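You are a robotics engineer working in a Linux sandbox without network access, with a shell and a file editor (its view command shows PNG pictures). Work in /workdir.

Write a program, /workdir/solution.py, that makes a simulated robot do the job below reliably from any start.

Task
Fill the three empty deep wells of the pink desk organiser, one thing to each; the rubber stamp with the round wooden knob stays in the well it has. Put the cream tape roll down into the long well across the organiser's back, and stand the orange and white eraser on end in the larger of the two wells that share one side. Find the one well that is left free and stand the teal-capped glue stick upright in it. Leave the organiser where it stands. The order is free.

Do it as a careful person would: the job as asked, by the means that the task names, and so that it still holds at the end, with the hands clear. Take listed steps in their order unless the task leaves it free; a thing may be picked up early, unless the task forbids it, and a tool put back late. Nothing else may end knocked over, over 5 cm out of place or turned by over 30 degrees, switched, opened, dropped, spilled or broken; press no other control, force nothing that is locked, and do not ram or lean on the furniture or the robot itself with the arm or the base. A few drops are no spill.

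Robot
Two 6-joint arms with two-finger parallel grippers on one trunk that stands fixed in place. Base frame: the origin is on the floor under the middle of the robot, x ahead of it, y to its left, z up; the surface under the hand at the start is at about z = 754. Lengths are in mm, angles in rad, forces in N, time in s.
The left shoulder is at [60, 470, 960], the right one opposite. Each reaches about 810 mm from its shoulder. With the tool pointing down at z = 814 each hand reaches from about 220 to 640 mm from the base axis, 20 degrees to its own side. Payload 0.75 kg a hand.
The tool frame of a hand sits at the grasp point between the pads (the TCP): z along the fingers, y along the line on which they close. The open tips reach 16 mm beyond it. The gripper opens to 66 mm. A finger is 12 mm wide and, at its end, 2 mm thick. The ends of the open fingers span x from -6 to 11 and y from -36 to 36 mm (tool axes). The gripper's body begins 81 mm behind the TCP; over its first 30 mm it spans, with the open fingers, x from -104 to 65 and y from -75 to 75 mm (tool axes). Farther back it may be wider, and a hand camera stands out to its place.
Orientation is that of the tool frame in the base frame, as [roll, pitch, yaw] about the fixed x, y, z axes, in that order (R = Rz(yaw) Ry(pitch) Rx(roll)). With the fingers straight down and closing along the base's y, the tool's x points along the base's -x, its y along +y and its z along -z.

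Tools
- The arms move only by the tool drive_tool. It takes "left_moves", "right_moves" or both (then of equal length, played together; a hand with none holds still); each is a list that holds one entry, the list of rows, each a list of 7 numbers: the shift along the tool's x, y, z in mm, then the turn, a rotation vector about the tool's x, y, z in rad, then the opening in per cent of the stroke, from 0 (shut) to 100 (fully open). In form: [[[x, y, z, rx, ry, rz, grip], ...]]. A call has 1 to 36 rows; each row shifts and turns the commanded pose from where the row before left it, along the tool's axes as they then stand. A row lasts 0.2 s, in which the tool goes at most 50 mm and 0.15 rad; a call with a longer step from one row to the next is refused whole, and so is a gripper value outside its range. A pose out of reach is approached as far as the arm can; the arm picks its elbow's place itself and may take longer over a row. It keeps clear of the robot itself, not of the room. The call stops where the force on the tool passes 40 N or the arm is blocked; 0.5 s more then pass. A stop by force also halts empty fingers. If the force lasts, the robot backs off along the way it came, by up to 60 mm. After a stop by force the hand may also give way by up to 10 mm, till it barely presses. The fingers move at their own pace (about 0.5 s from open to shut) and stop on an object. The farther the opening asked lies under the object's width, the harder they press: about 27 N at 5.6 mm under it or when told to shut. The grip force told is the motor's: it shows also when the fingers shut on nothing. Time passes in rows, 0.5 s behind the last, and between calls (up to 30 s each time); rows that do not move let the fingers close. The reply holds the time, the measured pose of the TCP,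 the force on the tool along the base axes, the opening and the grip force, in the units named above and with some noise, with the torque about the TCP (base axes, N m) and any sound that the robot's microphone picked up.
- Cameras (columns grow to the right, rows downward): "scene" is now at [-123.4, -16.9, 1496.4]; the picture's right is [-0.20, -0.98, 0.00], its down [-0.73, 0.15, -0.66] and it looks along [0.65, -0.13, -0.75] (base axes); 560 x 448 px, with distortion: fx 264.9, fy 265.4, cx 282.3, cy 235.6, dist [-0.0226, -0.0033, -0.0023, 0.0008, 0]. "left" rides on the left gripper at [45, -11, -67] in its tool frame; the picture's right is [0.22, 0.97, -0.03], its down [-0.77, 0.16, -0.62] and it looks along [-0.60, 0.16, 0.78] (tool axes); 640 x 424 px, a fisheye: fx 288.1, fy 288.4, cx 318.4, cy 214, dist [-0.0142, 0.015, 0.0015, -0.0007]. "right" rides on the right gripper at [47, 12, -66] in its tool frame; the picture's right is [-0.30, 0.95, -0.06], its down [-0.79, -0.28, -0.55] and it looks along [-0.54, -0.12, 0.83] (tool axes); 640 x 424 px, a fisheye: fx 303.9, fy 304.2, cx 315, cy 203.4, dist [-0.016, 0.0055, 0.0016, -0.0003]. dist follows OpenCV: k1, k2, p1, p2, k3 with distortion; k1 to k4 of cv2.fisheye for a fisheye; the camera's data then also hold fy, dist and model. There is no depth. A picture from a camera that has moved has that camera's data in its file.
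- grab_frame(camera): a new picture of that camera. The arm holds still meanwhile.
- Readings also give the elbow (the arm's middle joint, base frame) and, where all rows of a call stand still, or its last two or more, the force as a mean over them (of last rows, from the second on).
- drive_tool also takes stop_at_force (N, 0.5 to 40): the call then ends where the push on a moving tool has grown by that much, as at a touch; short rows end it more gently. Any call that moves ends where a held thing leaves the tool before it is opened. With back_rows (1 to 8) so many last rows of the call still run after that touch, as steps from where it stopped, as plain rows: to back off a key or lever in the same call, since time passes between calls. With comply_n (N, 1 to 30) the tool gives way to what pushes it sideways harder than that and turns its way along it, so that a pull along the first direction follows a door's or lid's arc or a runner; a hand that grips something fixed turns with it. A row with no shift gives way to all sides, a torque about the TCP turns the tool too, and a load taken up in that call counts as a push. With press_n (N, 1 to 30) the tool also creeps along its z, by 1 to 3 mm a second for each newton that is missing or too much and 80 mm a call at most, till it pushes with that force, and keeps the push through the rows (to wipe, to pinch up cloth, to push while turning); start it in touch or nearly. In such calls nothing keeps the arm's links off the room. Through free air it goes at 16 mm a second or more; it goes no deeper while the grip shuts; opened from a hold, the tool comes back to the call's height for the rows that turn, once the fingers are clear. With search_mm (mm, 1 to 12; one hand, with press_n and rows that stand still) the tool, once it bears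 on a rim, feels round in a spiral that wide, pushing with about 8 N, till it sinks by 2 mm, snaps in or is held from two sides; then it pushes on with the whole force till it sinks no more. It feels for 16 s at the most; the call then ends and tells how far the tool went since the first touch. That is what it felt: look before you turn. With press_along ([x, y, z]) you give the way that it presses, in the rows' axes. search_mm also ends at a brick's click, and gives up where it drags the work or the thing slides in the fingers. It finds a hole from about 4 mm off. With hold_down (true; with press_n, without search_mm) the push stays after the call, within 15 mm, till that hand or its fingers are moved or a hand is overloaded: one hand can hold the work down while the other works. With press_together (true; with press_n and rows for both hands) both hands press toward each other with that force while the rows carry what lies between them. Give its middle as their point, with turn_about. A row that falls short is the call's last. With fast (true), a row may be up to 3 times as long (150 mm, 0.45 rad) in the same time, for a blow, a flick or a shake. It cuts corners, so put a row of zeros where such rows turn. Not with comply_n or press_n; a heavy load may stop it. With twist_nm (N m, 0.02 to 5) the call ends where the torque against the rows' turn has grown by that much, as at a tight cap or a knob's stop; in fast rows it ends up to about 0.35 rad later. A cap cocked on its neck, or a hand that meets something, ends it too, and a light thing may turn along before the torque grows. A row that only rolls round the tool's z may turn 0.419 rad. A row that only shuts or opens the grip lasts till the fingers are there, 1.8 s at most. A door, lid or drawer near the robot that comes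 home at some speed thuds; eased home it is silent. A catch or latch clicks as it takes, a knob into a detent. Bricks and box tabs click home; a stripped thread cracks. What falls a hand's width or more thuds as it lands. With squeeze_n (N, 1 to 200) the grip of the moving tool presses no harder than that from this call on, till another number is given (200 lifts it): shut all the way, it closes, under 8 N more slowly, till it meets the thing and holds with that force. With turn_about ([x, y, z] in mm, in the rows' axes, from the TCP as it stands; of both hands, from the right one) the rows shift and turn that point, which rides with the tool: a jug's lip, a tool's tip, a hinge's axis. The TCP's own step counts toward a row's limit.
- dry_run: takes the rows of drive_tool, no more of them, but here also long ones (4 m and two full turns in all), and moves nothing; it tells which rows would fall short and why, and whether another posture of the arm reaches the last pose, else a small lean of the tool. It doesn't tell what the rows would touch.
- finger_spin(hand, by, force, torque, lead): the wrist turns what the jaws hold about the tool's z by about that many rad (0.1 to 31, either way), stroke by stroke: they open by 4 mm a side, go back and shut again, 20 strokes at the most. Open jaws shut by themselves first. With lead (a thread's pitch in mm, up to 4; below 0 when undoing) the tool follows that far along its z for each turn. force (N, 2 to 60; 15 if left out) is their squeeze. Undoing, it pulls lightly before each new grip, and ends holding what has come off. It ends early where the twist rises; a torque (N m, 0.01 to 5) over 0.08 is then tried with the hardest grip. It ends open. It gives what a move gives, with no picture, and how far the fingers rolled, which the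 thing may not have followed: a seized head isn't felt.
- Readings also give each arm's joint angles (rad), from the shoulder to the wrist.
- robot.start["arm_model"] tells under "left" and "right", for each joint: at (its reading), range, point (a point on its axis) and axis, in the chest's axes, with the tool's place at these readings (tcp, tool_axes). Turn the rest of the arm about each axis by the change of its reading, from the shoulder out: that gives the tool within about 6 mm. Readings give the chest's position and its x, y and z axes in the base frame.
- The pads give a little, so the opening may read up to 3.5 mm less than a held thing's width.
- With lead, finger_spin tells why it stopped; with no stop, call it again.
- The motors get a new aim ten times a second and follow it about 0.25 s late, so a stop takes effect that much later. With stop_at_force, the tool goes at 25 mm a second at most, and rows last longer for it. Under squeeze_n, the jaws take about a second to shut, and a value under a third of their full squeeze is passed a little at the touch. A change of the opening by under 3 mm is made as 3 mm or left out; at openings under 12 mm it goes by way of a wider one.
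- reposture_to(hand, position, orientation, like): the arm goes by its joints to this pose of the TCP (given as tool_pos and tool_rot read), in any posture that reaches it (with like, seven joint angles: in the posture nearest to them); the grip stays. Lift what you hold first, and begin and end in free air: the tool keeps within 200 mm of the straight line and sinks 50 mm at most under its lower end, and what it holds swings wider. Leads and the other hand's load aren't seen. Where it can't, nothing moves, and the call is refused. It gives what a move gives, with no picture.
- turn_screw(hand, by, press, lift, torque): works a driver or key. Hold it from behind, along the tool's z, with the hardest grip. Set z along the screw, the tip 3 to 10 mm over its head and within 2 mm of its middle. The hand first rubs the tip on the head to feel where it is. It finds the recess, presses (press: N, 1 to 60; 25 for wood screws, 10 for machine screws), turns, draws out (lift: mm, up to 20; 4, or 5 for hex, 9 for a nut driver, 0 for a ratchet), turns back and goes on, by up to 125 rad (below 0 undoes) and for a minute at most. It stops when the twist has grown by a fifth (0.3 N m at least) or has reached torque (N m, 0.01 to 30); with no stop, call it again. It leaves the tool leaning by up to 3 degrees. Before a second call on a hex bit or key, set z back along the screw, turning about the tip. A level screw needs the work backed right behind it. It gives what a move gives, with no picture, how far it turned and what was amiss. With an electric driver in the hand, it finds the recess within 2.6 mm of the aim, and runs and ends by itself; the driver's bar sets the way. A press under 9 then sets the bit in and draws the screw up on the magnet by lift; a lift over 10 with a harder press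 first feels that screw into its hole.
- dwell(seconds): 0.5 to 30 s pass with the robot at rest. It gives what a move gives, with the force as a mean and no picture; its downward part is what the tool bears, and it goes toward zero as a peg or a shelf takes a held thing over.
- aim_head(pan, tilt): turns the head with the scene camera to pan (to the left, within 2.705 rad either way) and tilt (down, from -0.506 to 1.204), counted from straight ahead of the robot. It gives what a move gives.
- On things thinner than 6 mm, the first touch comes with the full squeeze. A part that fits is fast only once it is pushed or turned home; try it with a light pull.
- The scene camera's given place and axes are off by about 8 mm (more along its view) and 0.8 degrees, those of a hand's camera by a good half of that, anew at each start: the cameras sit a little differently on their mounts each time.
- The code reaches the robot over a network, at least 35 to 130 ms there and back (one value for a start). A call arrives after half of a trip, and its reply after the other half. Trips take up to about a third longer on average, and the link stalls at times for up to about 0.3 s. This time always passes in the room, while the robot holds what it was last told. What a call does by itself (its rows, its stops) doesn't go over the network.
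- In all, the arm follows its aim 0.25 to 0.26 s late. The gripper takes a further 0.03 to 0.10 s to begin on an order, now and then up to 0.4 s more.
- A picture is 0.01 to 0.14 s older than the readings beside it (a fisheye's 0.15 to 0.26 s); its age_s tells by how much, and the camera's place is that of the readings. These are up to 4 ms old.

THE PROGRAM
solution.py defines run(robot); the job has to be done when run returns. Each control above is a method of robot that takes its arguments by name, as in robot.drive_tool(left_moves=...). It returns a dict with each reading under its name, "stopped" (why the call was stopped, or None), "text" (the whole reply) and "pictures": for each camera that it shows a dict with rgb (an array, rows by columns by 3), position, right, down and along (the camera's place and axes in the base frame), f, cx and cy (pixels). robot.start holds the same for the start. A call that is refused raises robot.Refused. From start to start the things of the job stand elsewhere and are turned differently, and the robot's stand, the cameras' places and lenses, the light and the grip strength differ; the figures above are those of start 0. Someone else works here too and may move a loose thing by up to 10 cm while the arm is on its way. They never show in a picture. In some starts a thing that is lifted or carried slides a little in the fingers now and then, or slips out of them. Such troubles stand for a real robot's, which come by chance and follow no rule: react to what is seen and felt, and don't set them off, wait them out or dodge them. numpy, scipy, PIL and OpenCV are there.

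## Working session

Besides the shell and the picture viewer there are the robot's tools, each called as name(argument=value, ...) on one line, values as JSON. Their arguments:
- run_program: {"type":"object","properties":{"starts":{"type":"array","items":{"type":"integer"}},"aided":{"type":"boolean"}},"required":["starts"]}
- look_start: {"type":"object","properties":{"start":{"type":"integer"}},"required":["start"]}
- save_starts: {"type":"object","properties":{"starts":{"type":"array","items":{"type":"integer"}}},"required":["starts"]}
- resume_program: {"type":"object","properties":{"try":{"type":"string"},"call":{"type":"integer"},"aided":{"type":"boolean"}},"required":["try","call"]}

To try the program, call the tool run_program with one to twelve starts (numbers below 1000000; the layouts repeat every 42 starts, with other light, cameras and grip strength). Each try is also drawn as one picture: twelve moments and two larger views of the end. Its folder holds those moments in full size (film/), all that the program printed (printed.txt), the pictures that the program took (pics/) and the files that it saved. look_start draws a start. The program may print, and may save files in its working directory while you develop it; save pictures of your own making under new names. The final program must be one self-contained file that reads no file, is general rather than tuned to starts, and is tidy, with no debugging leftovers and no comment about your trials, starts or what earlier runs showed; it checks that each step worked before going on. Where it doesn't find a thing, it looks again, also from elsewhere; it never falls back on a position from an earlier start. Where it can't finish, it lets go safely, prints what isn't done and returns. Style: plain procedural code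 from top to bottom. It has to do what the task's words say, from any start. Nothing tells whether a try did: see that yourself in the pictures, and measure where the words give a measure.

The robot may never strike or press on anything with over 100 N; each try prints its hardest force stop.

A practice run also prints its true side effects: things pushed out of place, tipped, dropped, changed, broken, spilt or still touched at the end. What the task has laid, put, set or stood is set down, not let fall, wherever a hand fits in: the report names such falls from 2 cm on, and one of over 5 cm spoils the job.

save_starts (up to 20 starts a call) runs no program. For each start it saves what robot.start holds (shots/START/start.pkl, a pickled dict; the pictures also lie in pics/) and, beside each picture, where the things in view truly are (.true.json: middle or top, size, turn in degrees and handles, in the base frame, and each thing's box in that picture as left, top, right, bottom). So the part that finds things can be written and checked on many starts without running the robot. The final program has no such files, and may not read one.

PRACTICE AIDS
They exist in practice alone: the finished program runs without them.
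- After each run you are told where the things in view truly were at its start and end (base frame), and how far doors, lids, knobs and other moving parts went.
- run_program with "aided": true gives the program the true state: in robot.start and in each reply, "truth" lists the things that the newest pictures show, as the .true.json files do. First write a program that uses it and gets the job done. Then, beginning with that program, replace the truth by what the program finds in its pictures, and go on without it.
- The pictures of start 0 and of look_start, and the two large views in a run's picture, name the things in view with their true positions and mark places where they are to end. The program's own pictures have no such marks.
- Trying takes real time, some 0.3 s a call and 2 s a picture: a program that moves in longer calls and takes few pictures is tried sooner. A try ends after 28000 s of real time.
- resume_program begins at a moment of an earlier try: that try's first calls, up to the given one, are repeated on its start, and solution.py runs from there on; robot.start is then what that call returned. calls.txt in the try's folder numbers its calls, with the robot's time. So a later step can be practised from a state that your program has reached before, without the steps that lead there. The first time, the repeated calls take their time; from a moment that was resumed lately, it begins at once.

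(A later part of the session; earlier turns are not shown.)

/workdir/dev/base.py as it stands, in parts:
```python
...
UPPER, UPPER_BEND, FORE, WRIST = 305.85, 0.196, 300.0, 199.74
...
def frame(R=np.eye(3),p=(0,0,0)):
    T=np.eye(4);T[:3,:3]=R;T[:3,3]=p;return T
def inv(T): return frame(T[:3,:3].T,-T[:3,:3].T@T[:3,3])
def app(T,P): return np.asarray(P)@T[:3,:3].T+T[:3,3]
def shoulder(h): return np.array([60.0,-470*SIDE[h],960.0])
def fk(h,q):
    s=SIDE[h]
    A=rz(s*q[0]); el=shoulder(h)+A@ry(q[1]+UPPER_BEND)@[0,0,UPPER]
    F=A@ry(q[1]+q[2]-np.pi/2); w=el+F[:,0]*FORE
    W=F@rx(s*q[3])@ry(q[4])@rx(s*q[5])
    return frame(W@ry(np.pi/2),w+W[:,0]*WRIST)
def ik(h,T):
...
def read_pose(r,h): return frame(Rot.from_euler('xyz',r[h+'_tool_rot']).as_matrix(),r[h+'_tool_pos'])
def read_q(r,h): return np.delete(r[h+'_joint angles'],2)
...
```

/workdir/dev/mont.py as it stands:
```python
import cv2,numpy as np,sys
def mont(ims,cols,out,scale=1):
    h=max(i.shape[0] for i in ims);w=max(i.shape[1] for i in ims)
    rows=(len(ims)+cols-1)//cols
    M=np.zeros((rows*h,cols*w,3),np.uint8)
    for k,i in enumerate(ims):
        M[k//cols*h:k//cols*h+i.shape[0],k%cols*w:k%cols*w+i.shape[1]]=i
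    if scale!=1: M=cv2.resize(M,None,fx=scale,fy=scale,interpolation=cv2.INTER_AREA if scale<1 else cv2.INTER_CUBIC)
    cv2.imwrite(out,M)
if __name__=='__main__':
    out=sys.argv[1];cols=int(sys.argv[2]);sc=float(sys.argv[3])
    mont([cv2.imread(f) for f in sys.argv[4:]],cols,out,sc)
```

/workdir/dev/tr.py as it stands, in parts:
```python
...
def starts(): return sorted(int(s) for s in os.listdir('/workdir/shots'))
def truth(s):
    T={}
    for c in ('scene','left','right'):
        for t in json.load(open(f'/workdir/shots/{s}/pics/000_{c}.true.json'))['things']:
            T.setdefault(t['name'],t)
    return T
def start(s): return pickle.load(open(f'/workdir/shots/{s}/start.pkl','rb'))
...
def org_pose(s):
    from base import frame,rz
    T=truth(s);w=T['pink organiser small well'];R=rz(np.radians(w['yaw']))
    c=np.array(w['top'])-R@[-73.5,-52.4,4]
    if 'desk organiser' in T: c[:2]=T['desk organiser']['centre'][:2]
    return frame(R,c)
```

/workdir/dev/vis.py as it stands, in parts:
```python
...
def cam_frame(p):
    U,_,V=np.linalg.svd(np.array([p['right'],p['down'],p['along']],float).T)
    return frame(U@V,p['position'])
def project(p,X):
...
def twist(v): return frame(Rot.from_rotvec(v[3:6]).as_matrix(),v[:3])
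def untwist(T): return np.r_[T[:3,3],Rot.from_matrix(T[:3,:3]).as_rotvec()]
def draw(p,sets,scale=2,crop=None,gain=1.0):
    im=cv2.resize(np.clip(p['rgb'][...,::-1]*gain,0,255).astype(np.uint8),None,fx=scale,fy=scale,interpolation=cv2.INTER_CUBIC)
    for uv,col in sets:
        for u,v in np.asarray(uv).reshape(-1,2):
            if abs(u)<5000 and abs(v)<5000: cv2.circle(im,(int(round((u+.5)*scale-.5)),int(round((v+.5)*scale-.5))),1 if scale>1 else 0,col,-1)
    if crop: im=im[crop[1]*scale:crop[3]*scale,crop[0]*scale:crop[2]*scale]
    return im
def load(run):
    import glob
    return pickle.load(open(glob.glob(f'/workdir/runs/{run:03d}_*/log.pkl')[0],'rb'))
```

```bash
cd /workdir/dev; cat > t.py <<'E'
from vis import *
np.set_printoptions(suppress=True,linewidth=200)
LOG=pickle.load(open('/workdir/runs/008_start6/log.pkl','rb'));h='left'
Mv=[e for e in LOG if e[0]=='move' and e[1]==h];q0=ik(h,Mv[0][2])
for e in Mv[1:]:
    qc=ik(h,e[2]);qr=read_q(e[3],h);R=read_pose(e[3],h)
    print(qc[1:3].round(2),(qc-q0)[:5].round(2),((qr-qc)*1000).round(),(R[:3,3]-e[2][:3,3]).round(1),[k for k in e[3] if not k.startswith(('left_','right_','chest','head','stopped','text','time','truth','left joints'))]);q0=qc
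E
python3 t.py
cat > calfit.py <<'E'
from vis import *
np.set_printoptions(suppress=True,linewidth=200)
C=pickle.load(open('cal.pkl','rb'))
def load_t(h,q):
    def U(q):
        T=fk(h,q);w=T[:3,3]-T[:3,2]*WRIST;el=UPPER*np.cos(q[1]+UPPER_BEND)+960
        return 9.81e-3*(0.8*(960+.7*(el-960))+0.75*(el+w[2])/2+0.9*(w[2]+T[2,2]*95))
    return np.array([(U(q+1e-4*e)-U(q))/1e-4 for e in np.eye(6)])
def model(h,q,x,r,use):
    t=load_t(h,q)
    d=x[0:6]+x[6:12]*t+x[12:18]*np.tanh(t/0.1)+x[18:24]*q+x[36:42]*np.sin(q)+x[42:48]*np.cos(q)
    B=frame(p=shoulder(h))
    return B@twist(x[24:30]*[100,100,100,1,1,1])@inv(B)@fk(h,q+d)@twist(x[30:36]*[100,100,100,1,1,1])
sets={'off':[*range(6),24,25,26],'off+mount':[*range(6),24,25,26,*range(30,35)],'off+sag':[*range(6),24,25,26,7,8,9,10],'off+sag+base':[*range(6),24,25,26,27,28,7,8,9,10],
 'off+sag+play':[*range(6),24,25,26,7,8,9,10,15,16],'off+sag+play+mount':[*range(6),24,25,26,7,8,9,10,15,16,*range(30,35)],'all':[*range(6),24,25,26,27,28,7,8,9,10,15,16,*range(18,24),*range(30,35)]}
for c in C:
    h=c['h'];Q=[ik(h,r['cam']@inv(c['M0'])) for r in c['rec']];Tr=[c['O']@inv(r['T'])@inv(c['M']) for r in c['rec']]
    E=np.array([untwist(inv(r['read'])@t) for r,t in zip(c['rec'],Tr)])
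    print(c['s'],h,'raw mm',np.linalg.norm(E[:,:3],axis=1).mean().round(1),'deg',np.degrees(np.linalg.norm(E[:,3:],axis=1)).mean().round(2),end=' ')
    for name,use in sets.items():
        def f(y):
            x=np.zeros(48);x[use]=y
            return np.r_[np.concatenate([untwist(inv(model(h,q,x,r,use)@frame(p=[0,0,80]))@t@frame(p=[0,0,80]))*[1,1,1,200,200,200] for q,r,t in zip(Q,c['rec'],Tr)]),y*10]
        s=least_squares(f,np.zeros(len(use)));r=s.fun[:-len(use)].reshape(-1,6)
        print('|',name,np.sqrt((r[:,:3]**2).sum(1).mean()).round(2),np.degrees(np.sqrt((r[:,3:]**2).sum(1).mean())/200).round(2),end=' ')
        if name=='off+sag+play+mount': keep=s.x
    print('\n    ',(keep*1000).round())
E
python3 calfit.py
```

```text
[0.34 1.19] [-0.42 -0.14  0.09  0.52  0.17] [ 1. 25. -4.  0. -3.  4.] [  1.4  -3.1 -10.7] []
[0.56 1.01] [ 0.33  0.21 -0.17 -0.67 -0.24] [-3. -8.  0.  7.  7. -6.] [-0.2  2.3  2.6] []
[0.56 1.02] [-0.    0.    0.   -0.01 -0.02] [-2. -9. -2.  6.  5.  1.] [-0.6  1.2  5.9] []
[0.56 1.02] [-0.02  0.    0.    0.01 -0.  ] [  0. -10.  -2.  -3.  -1.   2.] [0.2 0.4 6.9] []
[0.34 0.92] [-0.16 -0.22 -0.1   0.26  0.65] [ 0. 25.  6.  2. -4.  0.] [  2.1  -3.5 -12.9] []
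[0.61 1.  ] [ 0.4   0.28  0.08 -0.3  -0.33] [ -1. -19.  15.  -2.  -5.   5.] [-0.   1.9  5.2] []
[0.41 1.29] [-0.19 -0.2   0.29  0.12 -0.21] [ 1. 24.  3. -2. -1.  5.] [ -0.   -0.3 -12.6] []
[0.4  1.28] [ 0.   -0.01 -0.    0.   -0.01] [-1. 26.  7. -2.  1.  1.] [  0.9   1.2 -14.8] []
[0.4  1.28] [ 0.    0.   -0.   -0.    0.01] [-2. 24.  6. -0. -2. -2.] [  0.9   0.7 -14.3] []
[-0.13  1.8 ] [-0.35 -0.53  0.52  0.61 -0.58] [ 3. 13.  1.  4.  1. -6.] [-0.7 -1.9 -6.3] []
[0.04 1.73] [ 0.06  0.17 -0.07 -0.46  0.16] [  2. -12.  11.   0.  -6.   7.] [-1.6  1.4  1.7] []
[0.04 1.54] [ 0.02  0.   -0.19  0.28  0.04] [-3. -9. 10.  2. -5. -4.] [-0.1  2.6  0.2] []
[0.04 1.54] [-0.02 -0.   -0.    0.    0.  ] [-2. -7.  7.  7. -1. -9.] [-1.8  1.2  1.3] []
[0.06 1.54] [-0.01  0.02  0.    0.01 -0.  ] [  1. -13.   2.   8.   0.  -4.] [-2.2  0.8  5. ] []
[0.26 1.26] [ 0.07  0.2  -0.29  0.19  0.31] [-4. -8.  3.  1.  1.  4.] [0.9 2.3 3.1] []
[0.63 0.83] [ 0.32  0.37 -0.42 -0.79  0.15] [-0.  1. -9.  1.  6. -0.] [0.1 0.3 3.1] []
[0.45 0.99] [-0.7  -0.19  0.16  1.02  0.34] [ -1.  34. -14.   7.   6.  -1.] [  3.3  -2.9 -11.2] []
[0.45 0.97] [-0.01  0.   -0.02  0.01  0.01] [-3. 30. -5.  6.  4. -2.] [  2.8  -1.6 -12.6] []
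[0.47 0.99] [-0.03  0.02  0.02  0.   -0.01] [-1.  7. -9.  6.  6. -3.] [ 0.6 -1.3  0.5] []
[0.36 0.94] [ 0.24 -0.11 -0.06 -0.38 -0.44] [-5. 26. -1.  7. 14. -2.] [  2.2  -0.6 -15.7] []
[0.81 0.51] [ 0.53  0.44 -0.43 -0.71  0.69] [ -1.  26. -61. -13.  22. -23.] [ 1.9 -1.5  4.3] []
[0.27 1.41] [-0.86 -0.54  0.91  1.16 -0.65] [  1.  30. -13.   1.   8.   3.] [  2.6  -1.8 -10.2] []
[0.27 1.43] [-0.01  0.    0.02  0.02  0.  ] [  1.  29. -14.   6.   4.  -2.] [ 2.5 -2.5 -8.7] []
[0.26 1.44] [ 0.01 -0.01  0.01 -0.01 -0.  ] [ -7.  29.  -8.  12.   4. -10.] [ 3.5 -0.5 -9.4] []
[0.6  0.87] [ 0.35  0.34 -0.57 -0.21  0.31] [ -5.  -0. -13.   4.   6.  -0.] [2.5 0.7 4.2] []
[0.35 1.09] [ 0.53 -0.25  0.22 -0.62 -0.31] [ -3.  32. -22.   4.  14. -10.] [  2.3  -3.9 -10.7] []
[0.62 0.77] [-0.34  0.27 -0.33  0.41  0.3 ] [  3.   5. -22.   0.  12.   8.] [-1.  -1.7  4.4] []
[0.63 0.8 ] [ 0.    0.01  0.03 -0.02  0.01] [  3.   2. -27.   2.   7.   3.] [ 0.2 -3.3  7.4] []
[0.61 0.81] [-0.01 -0.01  0.02 -0.01  0.02] [  3.  16. -12.   3.   3.  -1.] [-0.6 -2.8 -4.7] []
[0.26 0.81] [ 0.   -0.35  0.   -0.   -0.  ] [ 2. 14.  7.  3.  1.  4.] [ 0.8 -2.7 -9.4] []
[-0.5  1.8] [-0.7  -0.76  0.99 -0.05  0.12] [-21.   3.  -1.  17.  -6. -14.] [ 2.   0.4 -0.4] []
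1 left raw mm 3.5 deg 1.59 | off 0.56 0.27 | off+mount 0.47 0.2 | off+sag 0.58 0.26 | off+sag+base 0.55 0.24 | off+sag+play 0.59 0.26 | off+sag+play+mount 0.49 0.18 | all 0.45 0.17 
     [  4.   2.   2.   6. -18. -19. -38.  30.  26.  -0.   2.  -6. -10.   0.   1.  -4.   4.   9.   3.   2.]
26 left raw mm 4.4 deg 3.36 | off 1.1 0.37 | off+mount 0.92 0.29 | off+sag 1.11 0.35 | off+sag+base 0.9 0.26 | off+sag+play 1.1 0.35 | off+sag+play+mount 0.93 0.23 | all 0.68 0.19 
     [ -6.  -1.  22.  35.   7. -56.  48.  33.  69.  -0.   4.  -9. -24.  -1.   4.  -8.   8.  36.   2.   5.]
26 right raw mm 7.3 deg 2.2 | off 0.63 0.27 | off+mount 0.63 0.21 | off+sag 0.6 0.26 | off+sag+base 0.49 0.25 | off+sag+play 0.59 0.26 | off+sag+play+mount 0.6 0.2 | all 0.46 0.18 
     [  -5.   10.   -9.  -22.  -36.   22. -115.   53.   40.    0.   -2.   -4.   -2.   -0.    0.    0.   -0.    1.   -2.    3.]
6 left raw mm 5.7 deg 3.61 | off 0.91 0.28 | off+mount 0.88 0.24 | off+sag 0.9 0.25 | off+sag+base 0.84 0.22 | off+sag+play 0.9 0.25 | off+sag+play+mount 0.88 0.22 | all 0.73 0.2 
     [-14.   4.   8.  59. -26.  -2. -22.  46.  44.   0.   1.  -6.  -4.   1.  -0.  -4.  -1.   7.  -2.   1.]
6 right raw mm 3.0 deg 1.98 | off 0.92 0.31 | off+mount 0.89 0.29 | off+sag 0.88 0.29 | off+sag+base 0.8 0.26 | off+sag+play 0.89 0.29 | off+sag+play+mount 0.83 0.27 | all 0.7 0.23 
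     [ -2.  14.  16. -17. -14. -22. -47.  23.  37.   1.   4.   6.  -3.  -1.  -0.  -4.  -3.  -2.  -0.   2.]
8 left raw mm 7.1 deg 3.6 | off 0.75 0.26 | off+mount 0.65 0.25 | off+sag 0.76 0.24 | off+sag+base 0.64 0.22 | off+sag+play 0.76 0.24 | off+sag+play+mount 0.67 0.21 | all 0.52 0.21 
     [-21.  -3.   1.  65.  16. -16.  38.  26.  39.   0.  -1.  -7.  -3.  -0.   1.  -6.   2.  16.   1.   1.]
8 right raw mm 1.7 deg 2.13 | off 0.75 0.24 | off+mount 0.66 0.2 | off+sag 0.73 0.24 | off+sag+base 0.58 0.22 | off+sag+play 0.73 0.23 | off+sag+play+mount 0.64 0.18 | all 0.54 0.17 
     [  8.   1.  10. -15.  -0. -23.  21.   4.  18.   0.   2.  -5.   5.   1.  -2.   2.   0. -11.  -2.  -3.]
```

```bash
cd /workdir/dev; cat > t.py <<'E'
from vis import *
from mont import mont
L=load(7);F=[e for e in L if e[0]=='pic' and e[2]=='hand'];G=[e for e in L if e[0]=='pic' and e[2]=='far'];Sc=[e for e in L if e[0]=='pic' and e[2]=='sc']
v=np.array([-12.6,13.6,0.6,.0564,.0277,.0347])
def rect(e,ax,off,sc=2,zr=(-240,40),ur=(-120,120)):
    P=read_pose(e[4],'left');C=frame(p=P[:3,3]);T=inv(cam_frame(e[3]))@C@twist(v*(e[1]!='scene'))@inv(C)@P
    print(inv(T)[:3,3].round())
    Z,U=np.meshgrid(np.arange(*zr,1/sc),np.arange(*ur,1/sc))
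    P=np.stack([U,0*U+off,Z] if ax=='x' else [0*U+off,U,Z],-1)
    uv=project(e[3],app(T,P)).astype(np.float32)
    im=cv2.remap((255*(e[3]['rgb'][...,::-1]/255.)**0.5).astype(np.uint8),uv[...,0],uv[...,1],cv2.INTER_CUBIC)
    for z in range(*zr,20):
        for u in range(*ur,20): cv2.circle(im,((z-zr[0])*sc,(u-ur[0])*sc),2 if z==0 or u==0 else 1,(0,0,255),-1)
        cv2.putText(im,str(z),((z-zr[0])*sc-14,12),0,.35,(255,0,0))
    for u in range(*ur,20): cv2.putText(im,ax+str(u),(im.shape[1]-45,(u-ur[0])*sc+4),0,.35,(255,0,0))
    return im
mont([rect(F[2],'x',-10),rect(F[6],'x',15),rect(Sc[1],'x',0),rect(F[0],'y',-15),rect(F[4],'y',15),rect(Sc[0],'y',-20)],3,'m1.png')
E
python3 t.py
cat > t2.py <<'E'
from vis import *
from tr import *
np.set_printoptions(suppress=True,linewidth=200)
R={}
for s in starts():
    d=start(s);T=truth(s);O=org_pose(s)
    for c,p in d['pictures'].items():
        C=inv(cam_frame(p));rgb=cv2.GaussianBlur(p['rgb'].astype(np.float32),(0,0),1.0)+4
        X,Y=np.meshgrid(np.arange(-150,300,10),np.arange(-250,100,10));uv=project(p,app(C@O,np.stack([X,Y,0*X],-1))).reshape(-1,2).round().astype(int)
        uv=uv[(uv>=0).all(1)&(uv<rgb.shape[1::-1]).all(1)]
        if len(uv)<800: continue
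        v=rgb[uv[:,1],uv[:,0]];v=v[v.min(1)>np.percentile(v.min(1),60)];w=np.median(v,0)
        if w.min()<50: continue
        l=np.log(rgb/w);f=np.stack([l[...,0]-l[...,1],l[...,1]-l[...,2],l[...,1]],-1)
        R.setdefault('white '+c[0],[]).append([np.log(w[0]/w[1]),np.log(w[1]/w[2]),w[1]])
        lv=np.log(v/w);R.setdefault('desk sd '+c[0],[]).append([np.std(lv[:,0]-lv[:,1]),np.std(lv[:,1]-lv[:,2]),0])
        for n,key,k in (('tape roll',f[...,1]-2*np.abs(f[...,0]-.05)-5*(f[...,2]<-.25),8),('glue stick',-f[...,0]-5*(f[...,2]<-1),10),('eraser',f[...,1]+f[...,0]-5*(l[...,0]<-.4),8),('desk organiser',f[...,0]+2*l[...,0],60)):
            if n not in T: continue
            u,v_=project(p,app(C,np.array(T[n]['centre'])+[0,0,25*(n[0] in 'gd')])).round().astype(int);r=8 if c=='scene' else 22
            if not(r<u<rgb.shape[1]-r and r<v_<rgb.shape[0]-r): continue
            sl=np.s_[v_-r:v_+r,u-r:u+r]
            if (l[sl].max(2)<-1).mean()>.1: continue
            i=np.argsort(-key[sl].ravel())[:k*(1 if c=='scene' else 10)]
            R.setdefault(n+' '+('s' if c=='scene' else 'h'),[]).append(f[sl].reshape(-1,3)[i].mean(0))
for k in sorted(R): print(k,len(R[k]),*np.percentile(R[k],[0,50,100],axis=0).T.round(2))
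E
python3 t2.py
```

```text
[  18. -195. -100.]
[ -19.  195. -100.]
[ 337. -519. -520.]
[-195.  -22. -100.]
[ 196.  -10. -100.]
[-525. -333. -515.]
desk organiser h 28 [0.22 0.29 0.36] [0.   0.07 0.17] [-0.28 -0.09  0.05]
desk organiser s 54 [0.24 0.31 0.37] [-0.01  0.06  0.16] [-0.24 -0.12 -0.01]
desk sd l 56 [0.   0.01 0.14] [0.01 0.03 0.07] [0. 0. 0.]
desk sd r 53 [0.01 0.01 0.1 ] [0.   0.03 0.05] [0. 0. 0.]
desk sd s 56 [0.01 0.01 0.08] [0.   0.02 0.05] [0. 0. 0.]
eraser h 77 [-0.    0.49  0.68] [0.01 0.39 1.03] [-0.71 -0.47  0.  ]
eraser s 54 [0.35 0.44 0.53] [0.17 0.3  0.49] [-0.77 -0.5  -0.3 ]
glue stick h 67 [-0.98 -0.77 -0.14] [-0.24 -0.04  0.05] [-0.87 -0.57 -0.42]
glue stick s 52 [-0.87 -0.66 -0.48] [-0.11 -0.02  0.05] [-0.96 -0.79 -0.63]
tape roll h 70 [0.01 0.05 0.06] [0.08 0.16 0.26] [-0.21 -0.07  0.05]
tape roll s 51 [0.01 0.04 0.05] [0.07 0.11 0.18] [-0.22 -0.18 -0.09]
white l 56 [-0.07  0.04  0.2 ] [-0.07  0.06  0.18] [105.4  148.33 191.  ]
white r 53 [-0.09  0.03  0.18] [-0.05  0.06  0.17] [113.99 153.69 209.54]
white s 56 [-0.07  0.05  0.13] [-0.06  0.05  0.18] [109.05 148.24 197.39]
```

View /workdir/dev/m1.png

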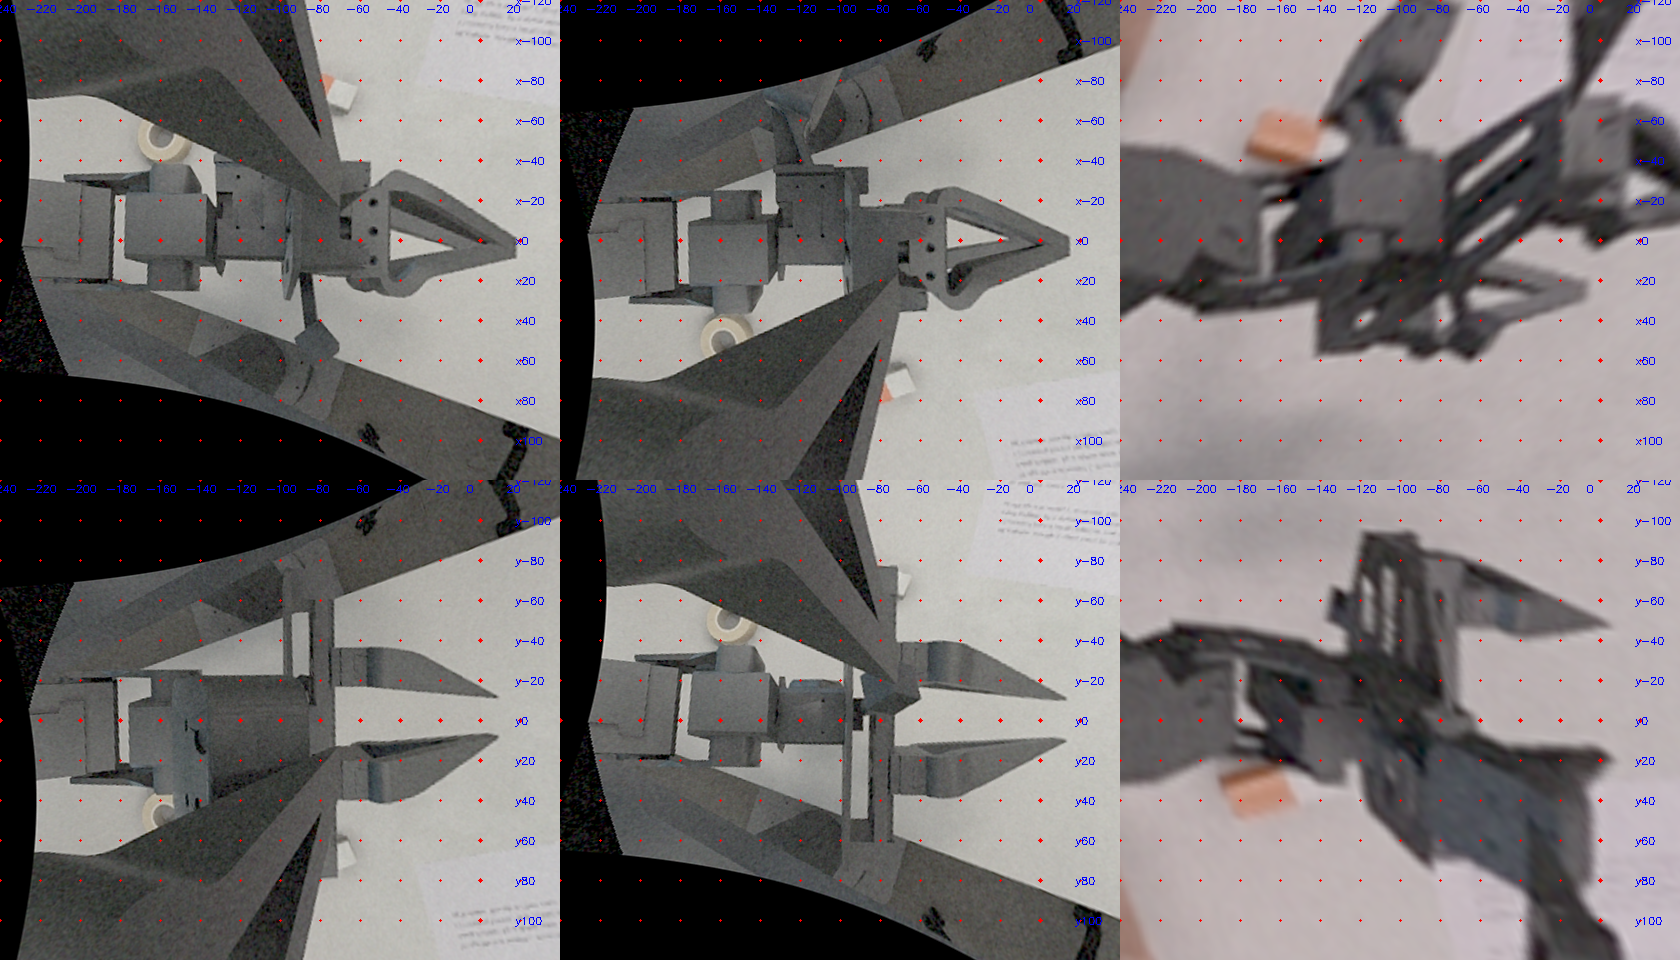

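```bash
cd /workdir
cat > src/a_geom.py <<'E'
"""Puts the tape roll, the eraser and the glue stick into their wells of the desk organiser.

Lengths are in mm and angles in rad. A pose is a 4 x 4 matrix; most helpers take stacks of them.
"""
import itertools

import cv2
import numpy as np
from scipy.ndimage import gaussian_filter, map_coordinates
from scipy.optimize import least_squares
from scipy.spatial.transform import Rotation

# ------------------------------------------------------------------ poses

QUARTER = np.pi / 2


def shift(offset):
    offset = np.asarray(offset, float)
    pose = np.tile(np.eye(4), offset.shape[:-1] + (1, 1))
    pose[..., :3, 3] = offset
    return pose


def turn(axis, angle):
    """Rotation about 'x', 'y' or 'z'."""
    i, j = {'x': (1, 2), 'y': (2, 0), 'z': (0, 1)}[axis]
    pose = np.tile(np.eye(4), np.shape(angle) + (1, 1))
    pose[..., i, i] = pose[..., j, j] = np.cos(angle)
    pose[..., j, i] = np.sin(angle)
    pose[..., i, j] = -np.sin(angle)
    return pose


def inverse(pose):
    return np.linalg.inv(pose)


def apply(pose, points):
    """Points (n, 3) moved by a pose, or by each pose of a stack."""
    return np.asarray(points, float) @ np.swapaxes(pose[..., :3, :3], -1, -2) + pose[..., None, :3, 3]


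def from_vector(vector):
    pose = shift(vector[:3])
    pose[:3, :3] = Rotation.from_rotvec(vector[3:6]).as_matrix()
    return pose


def to_vector(pose):
    return np.concatenate([pose[..., :3, 3], Rotation.from_matrix(pose[..., :3, :3]).as_rotvec()], -1)


def about(point, pose):
    """The same motion, with its rotation taken about the given point."""
    return shift(point) @ pose @ shift(-np.asarray(point, float))


def length(vectors):
    return np.linalg.norm(vectors, axis=-1)


def unit(vectors):
    return vectors / np.maximum(length(vectors), 1e-9)[..., None]


def grid(*axes):
    """Every combination of the given values, one to a row."""
    return np.stack(np.meshgrid(*axes, indexing='ij'), -1).reshape(-1, len(axes)).astype(float)


def rings(levels, count):
    """Points on circles round the z axis, given as (radius, z)."""
    angle = np.arange(count) * 2 * np.pi / count
    return np.vstack([np.c_[r * np.cos(angle), r * np.sin(angle), np.full(count, z)] for r, z in levels])


# ------------------------------------------------------------------ the arms' geometry

HANDS = ('left', 'right')
MIRROR = {'left': -1.0, 'right': 1.0}
SHOULDER = {'left': np.array([60.0, 470.0, 960.0]), 'right': np.array([60.0, -470.0, 960.0])}
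UPPER_ARM, UPPER_ARM_BEND, FOREARM, WRIST_TO_TCP = 305.85, 0.196, 300.0, 199.74
TIP_Z, TIP_X, STROKE = 16.0, 3.35, 66.0


def forearm_pose(hand, joints):
    """The forearm's frame at the wrist centre, x along the forearm."""
    q = np.moveaxis(np.asarray(joints, float), -1, 0)
    return (shift(SHOULDER[hand]) @ turn('z', MIRROR[hand] * q[0]) @ turn('y', q[1] + UPPER_ARM_BEND)
            @ shift([0, 0, UPPER_ARM]) @ turn('y', q[2] - UPPER_ARM_BEND - QUARTER) @ shift([FOREARM, 0, 0]))


def nominal_pose(hand, joints):
    """The tool pose that the robot reads at these joint angles."""
    q = np.moveaxis(np.asarray(joints, float), -1, 0)
    return (forearm_pose(hand, joints) @ turn('x', MIRROR[hand] * q[3]) @ turn('y', q[4])
            @ turn('x', MIRROR[hand] * q[5]) @ shift([WRIST_TO_TCP, 0, 0]) @ turn('y', QUARTER))


def nominal_joints(hand, pose):
    """Joint angles for a read pose; the elbow comes out straight where it is out of reach."""
    x, y, z = np.moveaxis(pose[..., :3, 3] - pose[..., :3, 2] * WRIST_TO_TCP - SHOULDER[hand], -1, 0)
    cosine = (x * x + y * y + z * z - UPPER_ARM ** 2 - FOREARM ** 2) / (2 * UPPER_ARM * FOREARM)
    bend = np.arccos(np.clip(cosine, -1, 1))
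    heading = np.arctan2(y, x)
    lift = np.arctan2(np.hypot(x, y), z) - np.arctan2(FOREARM * np.sin(bend), UPPER_ARM + FOREARM * np.cos(bend))
    wrist = turn('y', QUARTER - lift - bend) @ turn('z', -heading) @ pose @ turn('y', -QUARTER)
    side = MIRROR[hand]
    return np.stack([side * heading, lift - UPPER_ARM_BEND, bend + UPPER_ARM_BEND,
                     side * np.arctan2(wrist[..., 1, 0], -wrist[..., 2, 0]),
                     np.arccos(np.clip(wrist[..., 0, 0], -1, 1)),
                     side * np.arctan2(wrist[..., 0, 1], wrist[..., 0, 2])], -1)


def finger_corners(depth, opening, side):
    """The four corners of one finger's section at each depth behind its tip, in the tool frame.

    They come in the order: -x inner, -x outer, +x inner, +x outer.
    """
    depth = np.asarray(depth, float)
    across = (np.interp(depth, [0, 70, 90], [-1.55, -26.2, -27]),
              np.interp(depth, [0, 49, 60, 90], [8.25, 18.3, 27, 27]))
    outward = (0.096 * depth, np.interp(depth, [0, 55, 62], [2.05, 25.4, 26.5]))
    return np.array([np.c_[x, side * (opening / 2 + y), TIP_Z - depth] for x in across for y in outward])


E
cat > src/b_shapes.py <<'E'
# ------------------------------------------------------------------ the things' shapes

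# The organiser's frame stands on the desk under its middle: x to its right, y to its back.
RIM_HEIGHT, TRAY_WALL_HEIGHT, WELL_FLOOR = 100.0, 92.0, 4.0
ORGANISER_HALF = np.array([100.0, 74.0, 50.0])
WELL = {'glue stick': np.array([[-97.5, -71.0], [-49.4, -34.2]]),
        'eraser': np.array([[-97.5, -31.7], [-49.4, 21.9]]),
        'tape roll': np.array([[-97.5, 24.4], [97.5, 71.5]])}

# A thing's frame is at its middle: z along the roll's axis, toward the cap, toward the white end.
NAMES = ('glue stick', 'tape roll', 'eraser')
HALF = {'glue stick': np.array([12.3, 12.3, 48.5]),
        'tape roll': np.array([25.0, 25.0, 8.0]),
        'eraser': np.array([11.0, 5.8, 31.0])}
COLOURED_PART = {'glue stick': rings([(12.3, 4), (12.3, 43), (10.5, 46.5), (6, 48.3)], 32),
                 'tape roll': rings([(25, -8), (25, 8)], 48),
                 'eraser': grid([-11, 11], [-5.8, 5.8], [-31, 9])}
RESTS = {'glue stick': [np.eye(4), turn('x', QUARTER)],
         'tape roll': [np.eye(4), turn('x', QUARTER)],
         'eraser': [turn('x', QUARTER), turn('y', QUARTER), np.eye(4), turn('x', np.pi)]}


def rim_lines():
    """Points along the middle of the organiser's rims, and the rims' directions there."""
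    side, back, inner, cross, split, radius = 98.75, 72.8, 48.2, 23.15, -32.95, 13.2
    lines = [([radius - side, back], [side - radius, back], RIM_HEIGHT),
             ([-inner, split], [-side, split], RIM_HEIGHT),
             ([5 - inner, cross], [inner - 5, cross], TRAY_WALL_HEIGHT)]
    for s in (-1, 1):
        lines += [([s * side, radius - back], [s * side, back - radius], RIM_HEIGHT),
                  ([s * inner, -back], [s * inner, cross], RIM_HEIGHT),
                  ([s * inner, cross], [s * side, cross], RIM_HEIGHT),
                  ([s * inner, -back], [s * (side - radius), -back], RIM_HEIGHT)]
    points, directions = [], []
    for first, last, height in lines:
        first, last = np.r_[first, height], np.r_[last, height]
        along, count = unit(last - first), int(length(last - first) / 4.5)
        points.append(np.linspace(first + 4 * along, last - 4 * along, count))
        directions.append(np.tile(along, (count, 1)))
    return np.vstack(points), np.vstack(directions)


RIM, RIM_DIRECTION = rim_lines()


def half_height(name, pose):
    """How far the thing reaches below its middle."""
    up = np.abs(pose[..., 2, :3])
    if name == 'eraser':
        return up @ HALF[name]
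    return length(up[..., :2]) * HALF[name][0] + up[..., 2] * HALF[name][2]


E
cat > src/c_vision.py <<'E'
# ------------------------------------------------------------------ cameras

def given_camera_pose(picture):
    pose = shift(picture['position'])
    axes = np.array([picture['right'], picture['down'], picture['along']], float).T
    pose[:3, :3] = Rotation.from_matrix(axes).as_matrix()
    return pose


def radial_terms(k, a, b):
    """The scale and the two offsets of the plain lens model at (a, b)."""
    r2 = np.minimum(a * a + b * b, 4.0)
    return (1 + r2 * (k[0] + r2 * (k[1] + r2 * k[4])),
            2 * k[2] * a * b + k[3] * (r2 + 2 * a * a), k[2] * (r2 + 2 * b * b) + 2 * k[3] * a * b)


def project(picture, points):
    """Pixels of points given in the camera's frame."""
    k = picture['dist']
    x, y, z = np.moveaxis(points, -1, 0)
    if picture['model'] == 'fisheye':
        radius = np.maximum(np.hypot(x, y), 1e-9)
        angle = np.arctan2(radius, z)
        scale = angle * np.polyval([*k[3::-1], 1], np.minimum(angle, 1.4) ** 2) / radius
        a, b = x * scale, y * scale
    else:
        a, b = x / np.maximum(z, 1), y / np.maximum(z, 1)
        scale, da, db = radial_terms(k, a, b)
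        a, b = a * scale + da, b * scale + db
    return np.stack([picture['f'] * a + picture['cx'], picture['fy'] * b + picture['cy']], -1)


def rays(picture, pixels):
    """Unit directions, in the camera's frame, of pixels."""
    k = picture['dist']
    x = (pixels[..., 0] - picture['cx']) / picture['f']
    y = (pixels[..., 1] - picture['cy']) / picture['fy']
    if picture['model'] == 'fisheye':
        angle = radius = np.maximum(np.hypot(x, y), 1e-9)
        for _ in range(12):
            angle = (angle + radius / np.polyval([*k[3::-1], 1], np.minimum(angle, 1.4) ** 2)) / 2
        return np.stack([x / radius * np.sin(angle), y / radius * np.sin(angle), np.cos(angle)], -1)
    a, b = x, y
    for _ in range(12):
        scale, da, db = radial_terms(k, a, b)
        a, b = (x - da) / scale, (y - db) / scale
    return unit(np.stack([a, b, np.ones_like(a)], -1))


def on_level(camera, directions, height):
    """Where rays of a camera meet a level plane; rays that rise end far away."""
    directions = directions @ camera[:3, :3].T
    return camera[:3, 3] + directions * ((height - camera[2, 3]) / np.minimum(directions[..., 2:], -1e-3))


def sample(image, pixels, outside=np.nan):
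    return map_coordinates(image, [pixels[..., 1], pixels[..., 0]], order=1, cval=outside, output=float)


def edge_normals(picture, pose, points, directions):
    """Pixels of points on a model's edges, and the edges' normals in the picture."""
    pixels = project(picture, apply(pose, points))
    along = unit(project(picture, apply(pose, points + directions)) - pixels)
    return pixels, along[:, ::-1] * [-1, 1]


def profiles(image, pixels, normals, steps):
    """The image across each edge point, averaged a little along the edge."""
    across = pixels[:, None] + normals[:, None] * steps[:, None]
    along = (normals[:, ::-1] * [1, -1])[:, None]
    return np.mean([sample(image, across + along * k) for k in (-1.5, -0.5, 0.5, 1.5)], 0)


def hull_mask(picture, points, grow=0):
    """The part of the picture that the convex hull of points (camera frame) covers."""
    mask = np.zeros(picture['rgb'].shape[:2], np.uint8)
    blend = np.linspace(0, 1, 5)[:, None, None, None]
    between = (points[:, None] * blend + points[None] * (1 - blend)).reshape(-1, 3)
    cv2.fillConvexPoly(mask, cv2.convexHull(project(picture, between).round().astype(np.int32)), 1)
    return cv2.dilate(mask, np.ones((2 * grow + 1, 2 * grow + 1), np.uint8)) > 0


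# ------------------------------------------------------------------ seeing the fingers

def finger_outline(opening):
    """Points on the open fingers' outline, its direction there and a way into the finger."""
    points, directions, inward = [], [], []
    for side in (-1, 1):
        corners = finger_corners(np.linspace(2, 34, 12), opening, side)
        for edge in (corners[0], corners[3]):
            points.append(edge)
            directions.append(np.tile(unit(edge[1] - edge[0]), (12, 1)))
            inward.append(corners.mean(0) - edge)
        points.append(grid(np.linspace(0, 6.7, 5), [side * opening / 2], [TIP_Z]))
        directions.append(np.tile([1, 0, 0], (5, 1)))
        inward.append(np.tile([0, 3 * side, 0], (5, 1)))
    return np.vstack(points), np.vstack(directions), np.vstack(inward)


def fit_mount(picture, mount, opening):
    """The camera's pose in the tool frame, from the fingers' outline, and how many points agree."""
    points, directions, inward = finger_outline(opening)
    grey = gaussian_filter(picture['rgb'].mean(2), 0.7)

    def outward(pose):
        pixels, normals = edge_normals(picture, inverse(pose), points, directions)
        away = pixels - project(picture, apply(inverse(pose), points + inward))
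        return pixels, normals * np.sign((away * normals).sum(1))[:, None]

    normals = outward(mount)[1]
    offsets = grid(np.arange(-12, 13), np.arange(-12, 13), np.arange(-18, 19, 2))
    tried = project(picture, apply(inverse(mount), points) - offsets[:, None])
    level = gaussian_filter(np.log(grey + 25), 1.0)
    contrast = np.nan_to_num(sample(level, tried + 2.5 * normals) - sample(level, tried - 2.5 * normals))
    error = np.r_[offsets[np.clip(contrast, -0.5, 0.5).mean(1).argmax()], 0, 0, 0]
    spread = np.array([3, 3, 5, 0.005, 0.005, 0.005])
    for reach in (5, 2.5):
        pixels, normals = outward(mount @ from_vector(error))
        steps = np.arange(-reach - 1, reach + 1.01, 0.125)
        profile = profiles(grey, pixels, normals, steps)
        rise = np.nan_to_num(profile[:, 16:] - profile[:, :-16])
        found, clear = pixels + normals * steps[8:-8][rise.argmax(1), None], rise.max(1) > 12

        def misfit(vector):
            moved = project(picture, apply(inverse(mount @ from_vector(vector)), points))
            return np.r_[((moved - found) * normals).sum(1)[clear] / 0.3, vector / spread]

        result = least_squares(misfit, error, loss='cauchy', f_scale=2.5, x_scale=spread)
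        error = result.x
    return mount @ from_vector(error), int((np.abs(result.fun[:-6]) < 2).sum())


def finger_mask(picture, mount, opening):
    """The part of a hand camera's picture that its own fingers cover."""
    mask = np.zeros(picture['rgb'].shape[:2], bool)
    for side, depths in itertools.product((-1, 1), ([0, 25], [25, 49], [49, 62], [62, 85])):
        corners = finger_corners(depths, opening, side).reshape(-1, 3)
        mask |= hull_mask(picture, apply(inverse(mount), corners), 3)
    return mask


# ------------------------------------------------------------------ seeing the organiser

def rim_image(picture):
    """An image in which the rims stand out from both the desk and the wells."""
    rgb = picture['rgb'].astype(np.float32)
    return rgb[..., 0] - 0.55 * rgb[..., 1]


def search_rims(picture, pose, span=60):
    """A rough pose of the organiser (camera frame), slid and turned onto the bright lines."""
    image = rim_image(picture)
    smooth = gaussian_filter(picture['rgb'].astype(np.float32), (1.5, 1.5, 0))
    reddish = smooth[..., 0] > 1.15 * smooth[..., 1] + 4
    if not reddish.any():
        return pose
    xx, xy, yy = [gaussian_filter(image, 1.8, order=order) / (0.04 * np.median(image[reddish]))
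                  for order in ((0, 2), (1, 1), (2, 0))]
    lines = []
    for angle in np.arange(8) * np.pi / 8:
        c, s = np.cos(angle), np.sin(angle)
        ridge = (np.clip(-(c * c * xx + 2 * c * s * xy + s * s * yy), 0, 1) * reddish).astype(np.float32)
        lines.append(np.pad(cv2.blur(cv2.dilate(ridge, np.ones((3, 3))), (3, 3)), 2 * span))
    best, middle = -1.0, apply(pose, [[0, 0, RIM_HEIGHT]])[0]
    for angle, farther in grid(np.radians(np.arange(-12, 13, 2)), np.linspace(-0.07, 0.07, 5)):
        tried = shift(farther * middle) @ pose @ turn('z', angle)
        pixels, normals = edge_normals(picture, tried, RIM[::2], RIM_DIRECTION[::2])
        kinds = np.round(np.arctan2(normals[:, 1], normals[:, 0]) * 8 / np.pi).astype(int) % 8
        votes = np.zeros((2 * span + 1, 2 * span + 1), np.float32)
        for (u, v), kind in zip(pixels.round().astype(int), kinds):
            if -span <= u < image.shape[1] + span and -span <= v < image.shape[0] + span:
                votes += lines[kind][v + span:v + 3 * span + 1, u + span:u + 3 * span + 1]
        if votes.max() > best:
            best, chosen = votes.max(), tried
            target = pixels + np.unravel_index(votes.argmax(), votes.shape)[::-1] - span

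    def misfit(vector):
        moved = project(picture, apply(from_vector(vector) @ chosen, RIM[::2]))
        return np.r_[(moved - target).ravel() / 10, vector[:3] / 8]

    return from_vector(least_squares(misfit, np.zeros(6), x_scale=[1, 1, 1, 0.01, 0.01, 0.01]).x) @ chosen


def fit_rims(picture, pose, hidden):
    """The organiser's exact pose in the camera frame, or None if its rims aren't where they should be."""
    image = gaussian_filter(rim_image(picture), 0.7)
    for reach in (7, 3, 3):
        pixels, normals = edge_normals(picture, pose, RIM, RIM_DIRECTION)
        in_view = sample(hidden.astype(float), pixels, 1.0) == 0
        stride = np.clip(0.7 * picture['f'] / length(apply(pose, RIM)), 0.8, 2.5)[:, None]
        steps = np.arange(-reach - 4, reach + 4.01, 0.25)
        profile = profiles(image, pixels, normals * stride, steps)
        middle, before, after = profile[:, 16:-16], profile[:, :-32], profile[:, 32:]
        height = np.nan_to_num(middle - np.maximum(before, after) / 2 - (before + after) / 4, nan=-1)
        peak = np.nan_to_num(middle - (profile[:, 6:-26] + profile[:, 26:-6]) / 2, nan=-1)
        near = np.abs(np.arange(height.shape[1]) - height.argmax(1)[:, None]) <= 6
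        found = pixels + normals * stride * steps[16:-16][np.where(near, peak, -9).argmax(1), None]
        clear = in_view & (height.max(1) > 4)
        if clear.sum() < 40:
            return None

        def misfit(vector):
            moved = project(picture, apply(pose @ about([0, 0, RIM_HEIGHT], from_vector(vector)), RIM))
            return ((moved - found) * normals / stride).sum(1)[clear]

        result = least_squares(misfit, np.zeros(6), loss='cauchy', f_scale=reach / 6,
                               x_scale=[1, 1, 1, 0.01, 0.01, 0.01])
        pose = pose @ about([0, 0, RIM_HEIGHT], from_vector(result.x))
    agreeing = (np.abs(result.fun) < 0.8).sum()
    return pose if agreeing >= max(50, 0.65 * in_view.sum()) else None


# ------------------------------------------------------------------ seeing the loose things

def colour_masks(picture):
    """Where each thing's colour is, judged against the desk's own colour in that picture."""
    rgb = cv2.GaussianBlur(picture['rgb'].astype(np.float32), (0, 0), 1.0) + 4
    darkest = rgb.min(2)
    logs = np.log(rgb / np.median(rgb[darkest >= np.percentile(darkest, 75)], 0))
    red, yellow, light = logs[..., 0] - logs[..., 1], logs[..., 1] - logs[..., 2], logs[..., 1]
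    grey = ((np.abs(red) < 0.08) & (np.abs(yellow) < 0.11) & (light > -0.6)).astype(np.float32)
    yellow = yellow - cv2.blur(yellow * grey, (121, 121)) / (cv2.blur(grey, (121, 121)) + 0.02)
    return {'organiser': (red > 0.17) & (yellow < 0.08 + 0.4 * red) & (light > -2.2),
            'glue stick': (red < -0.3) & (yellow > -0.3) & (light > -1.8),
            'tape roll': (yellow > 0.06 + 0.5 * np.maximum(red - 0.05, 0)) & (red > -0.04) & (red < 0.22)
            & (light > -1.0),
            'eraser': (red > 0.22) & (yellow > 0.05 + 0.36 * np.minimum(red, 0.7)) & (light > -1.7)}


def blobs(mask, least):
    """The connected parts of a mask that have at least so many pixels, the largest first."""
    mask = cv2.morphologyEx(mask.astype(np.uint8), cv2.MORPH_CLOSE, np.ones((3, 3), np.uint8))
    count, labels, stats, _ = cv2.connectedComponentsWithStats(mask)
    order = sorted(range(1, count), key=lambda label: -stats[label, cv2.CC_STAT_AREA])
    return [labels == label for label in order[:12] if stats[label, cv2.CC_STAT_AREA] >= least]


def outline_rays(picture, blob, hidden):
    """Rays through a blob's outline, moved onto the sharpest change of colour next to it."""
    contour = max(cv2.findContours(blob.astype(np.uint8), cv2.RETR_EXTERNAL, cv2.CHAIN_APPROX_NONE)[0], key=len)
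    filled = cv2.drawContours(np.zeros(blob.shape, np.float32), [contour], 0, 1.0, -1)
    pixels = contour[::1 + len(contour) // 160, 0]
    pixels = pixels[~hidden[pixels[:, 1], pixels[:, 0]]].astype(float)
    slopes = np.gradient(cv2.GaussianBlur(filled, (0, 0), 2.5))[::-1]
    normals = -unit(np.stack([sample(slope, pixels, 0) for slope in slopes], -1))
    steps = np.arange(-3, 3.51, 0.25)
    rgb = cv2.GaussianBlur(picture['rgb'].astype(np.float32), (0, 0), 0.6)
    profile = np.stack([profiles(rgb[..., c], pixels, normals, steps) for c in range(3)], -1)
    change = profile[:, 6:] - profile[:, :-6]
    change = length(change - 0.6 * change.mean(2, keepdims=True))
    whole = np.isfinite(change).all(1)
    return rays(picture, (pixels + normals * steps[3:-3][np.nan_to_num(change).argmax(1), None])[whole])


def outline_misfit(outline, points):
    """The angle by which each ray passes outside the convex hull of points (camera frame)."""
    middle = unit(points.mean(0))
    first = unit(np.cross(middle, [0.0, 1.0, 0.0]))
    flat = points @ np.c_[first, np.cross(middle, first)] / (points @ middle)[:, None]
    hull = points[cv2.convexHull(flat.astype(np.float32) * 1000, returnPoints=False)[:, 0]]
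    normals = unit(np.cross(hull, np.roll(hull, 1, 0)))
    return (outline @ (normals * -np.sign(normals @ middle)[:, None]).T).max(1)


def fit_outline(name, picture, outline, pose_at, spread):
    """Fits the numbers of pose_at, which gives the thing's pose in the camera frame, to its outline.

    Each number is expected near 0, within its spread. Gives the numbers and a cost that is near 0
    for a perfect fit and near 1 for none.
    """
    spread = np.asarray(spread, float)

    def misfit(numbers, soft):
        off = outline_misfit(outline, apply(pose_at(numbers), COLOURED_PART[name])) * picture['f']
        return np.r_[np.sign(off) * soft * np.sqrt(np.log1p((off / soft) ** 2)), 1.5 * numbers / spread]

    numbers = np.zeros(len(spread))
    for soft in (5.0, 0.7):
        numbers = least_squares(misfit, numbers, args=(soft,), x_scale=spread, max_nfev=25, ftol=1e-4).x
    off = outline_misfit(outline, apply(pose_at(numbers), COLOURED_PART[name])) * picture['f']
    return numbers, float(np.mean(off ** 2 / (off ** 2 + 1)))


def white_end_evidence(picture, pose, hidden):
    """How clearly the edges of the eraser's white end show where this pose (camera frame) has them."""
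    grey = gaussian_filter(np.log(picture['rgb'].mean(2) + 10), 0.8)
    wide, thick, long = HALF['eraser']
    sides = grid([-wide, wide], [-thick, thick], np.linspace(14, long - 2, 6))
    ends = grid(np.linspace(3 - wide, wide - 3, 6), [-thick, thick], [long])
    directions = np.repeat([[0, 0, 1], [1, 0, 0]], [len(sides), len(ends)], 0)
    pixels, normals = edge_normals(picture, pose, np.vstack([sides, ends]), directions)
    profile = profiles(np.where(hidden, np.nan, grey), pixels, normals, np.arange(-3, 3.1, 1.0))
    strength = np.abs(profile[:, 4:] - 2 * profile[:, 2:-2] + profile[:, :-4]).max(1)
    strength = strength[np.isfinite(strength)]
    return float(np.minimum(strength, 0.12).mean()) if len(strength) > 18 else np.nan


E
cat > dev/lib.py <<'E'
import glob,pickle,sys,time
_src=''.join(open(f).read() for f in sorted(glob.glob('/workdir/src/[a-y]_*.py')))
open('/tmp/_lib.py','w').write(_src);exec(compile(_src,'/tmp/_lib.py','exec'))
np.set_printoptions(suppress=True,linewidth=200)
from tr import truth,start,starts,org_pose
from mont import mont
from vis import draw
E
cd dev; cat > t.py <<'E'
from lib import *
from base import read_pose
C=pickle.load(open('cal.pkl','rb'));V=[]
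for c in C:
    LOG=pickle.load(open(glob.glob(f"/workdir/runs/00[58]_start{c['s']}/log.pkl")[0],'rb'))
    L=[e for e in LOG if e[0]=='pic' and e[2]=='org' and e[1]==c['h']]
    for e,r in zip(L,c['rec']): V.append(dict(s=c['s'],h=c['h'],p=e[3],cam=c['O']@inverse(r['T']),M=c['M'],O=c['O'],r=e[4]))
pickle.dump(V,open('views.pkl','wb'))
ims=[]
for v in V[::7]:
    p=v['p'];T=truth(v['s']);m=colour_masks(p);hid=finger_mask(p,v['M'],66)
    for n in NAMES:
        u,w=project(p,apply(inverse(v['cam']),[T[n]['centre']]))[0].astype(int)
        if not(45<u<595 and 45<w<379) or hid[w,u]: continue
        z=np.zeros_like(hid);z[w-44:w+44,u-44:u+44]=1
        B=blobs(m[n]&z,30)
        ims.append(draw(p,[(project(p,outline_rays(p,b,hid)),(0,255,0)) for b in B],2,(u-45,w-45,u+45,w+45),1.3))
mont(ims[:40],10,'m1.png')
E
python3 t.py
```

```text
(no output)
```

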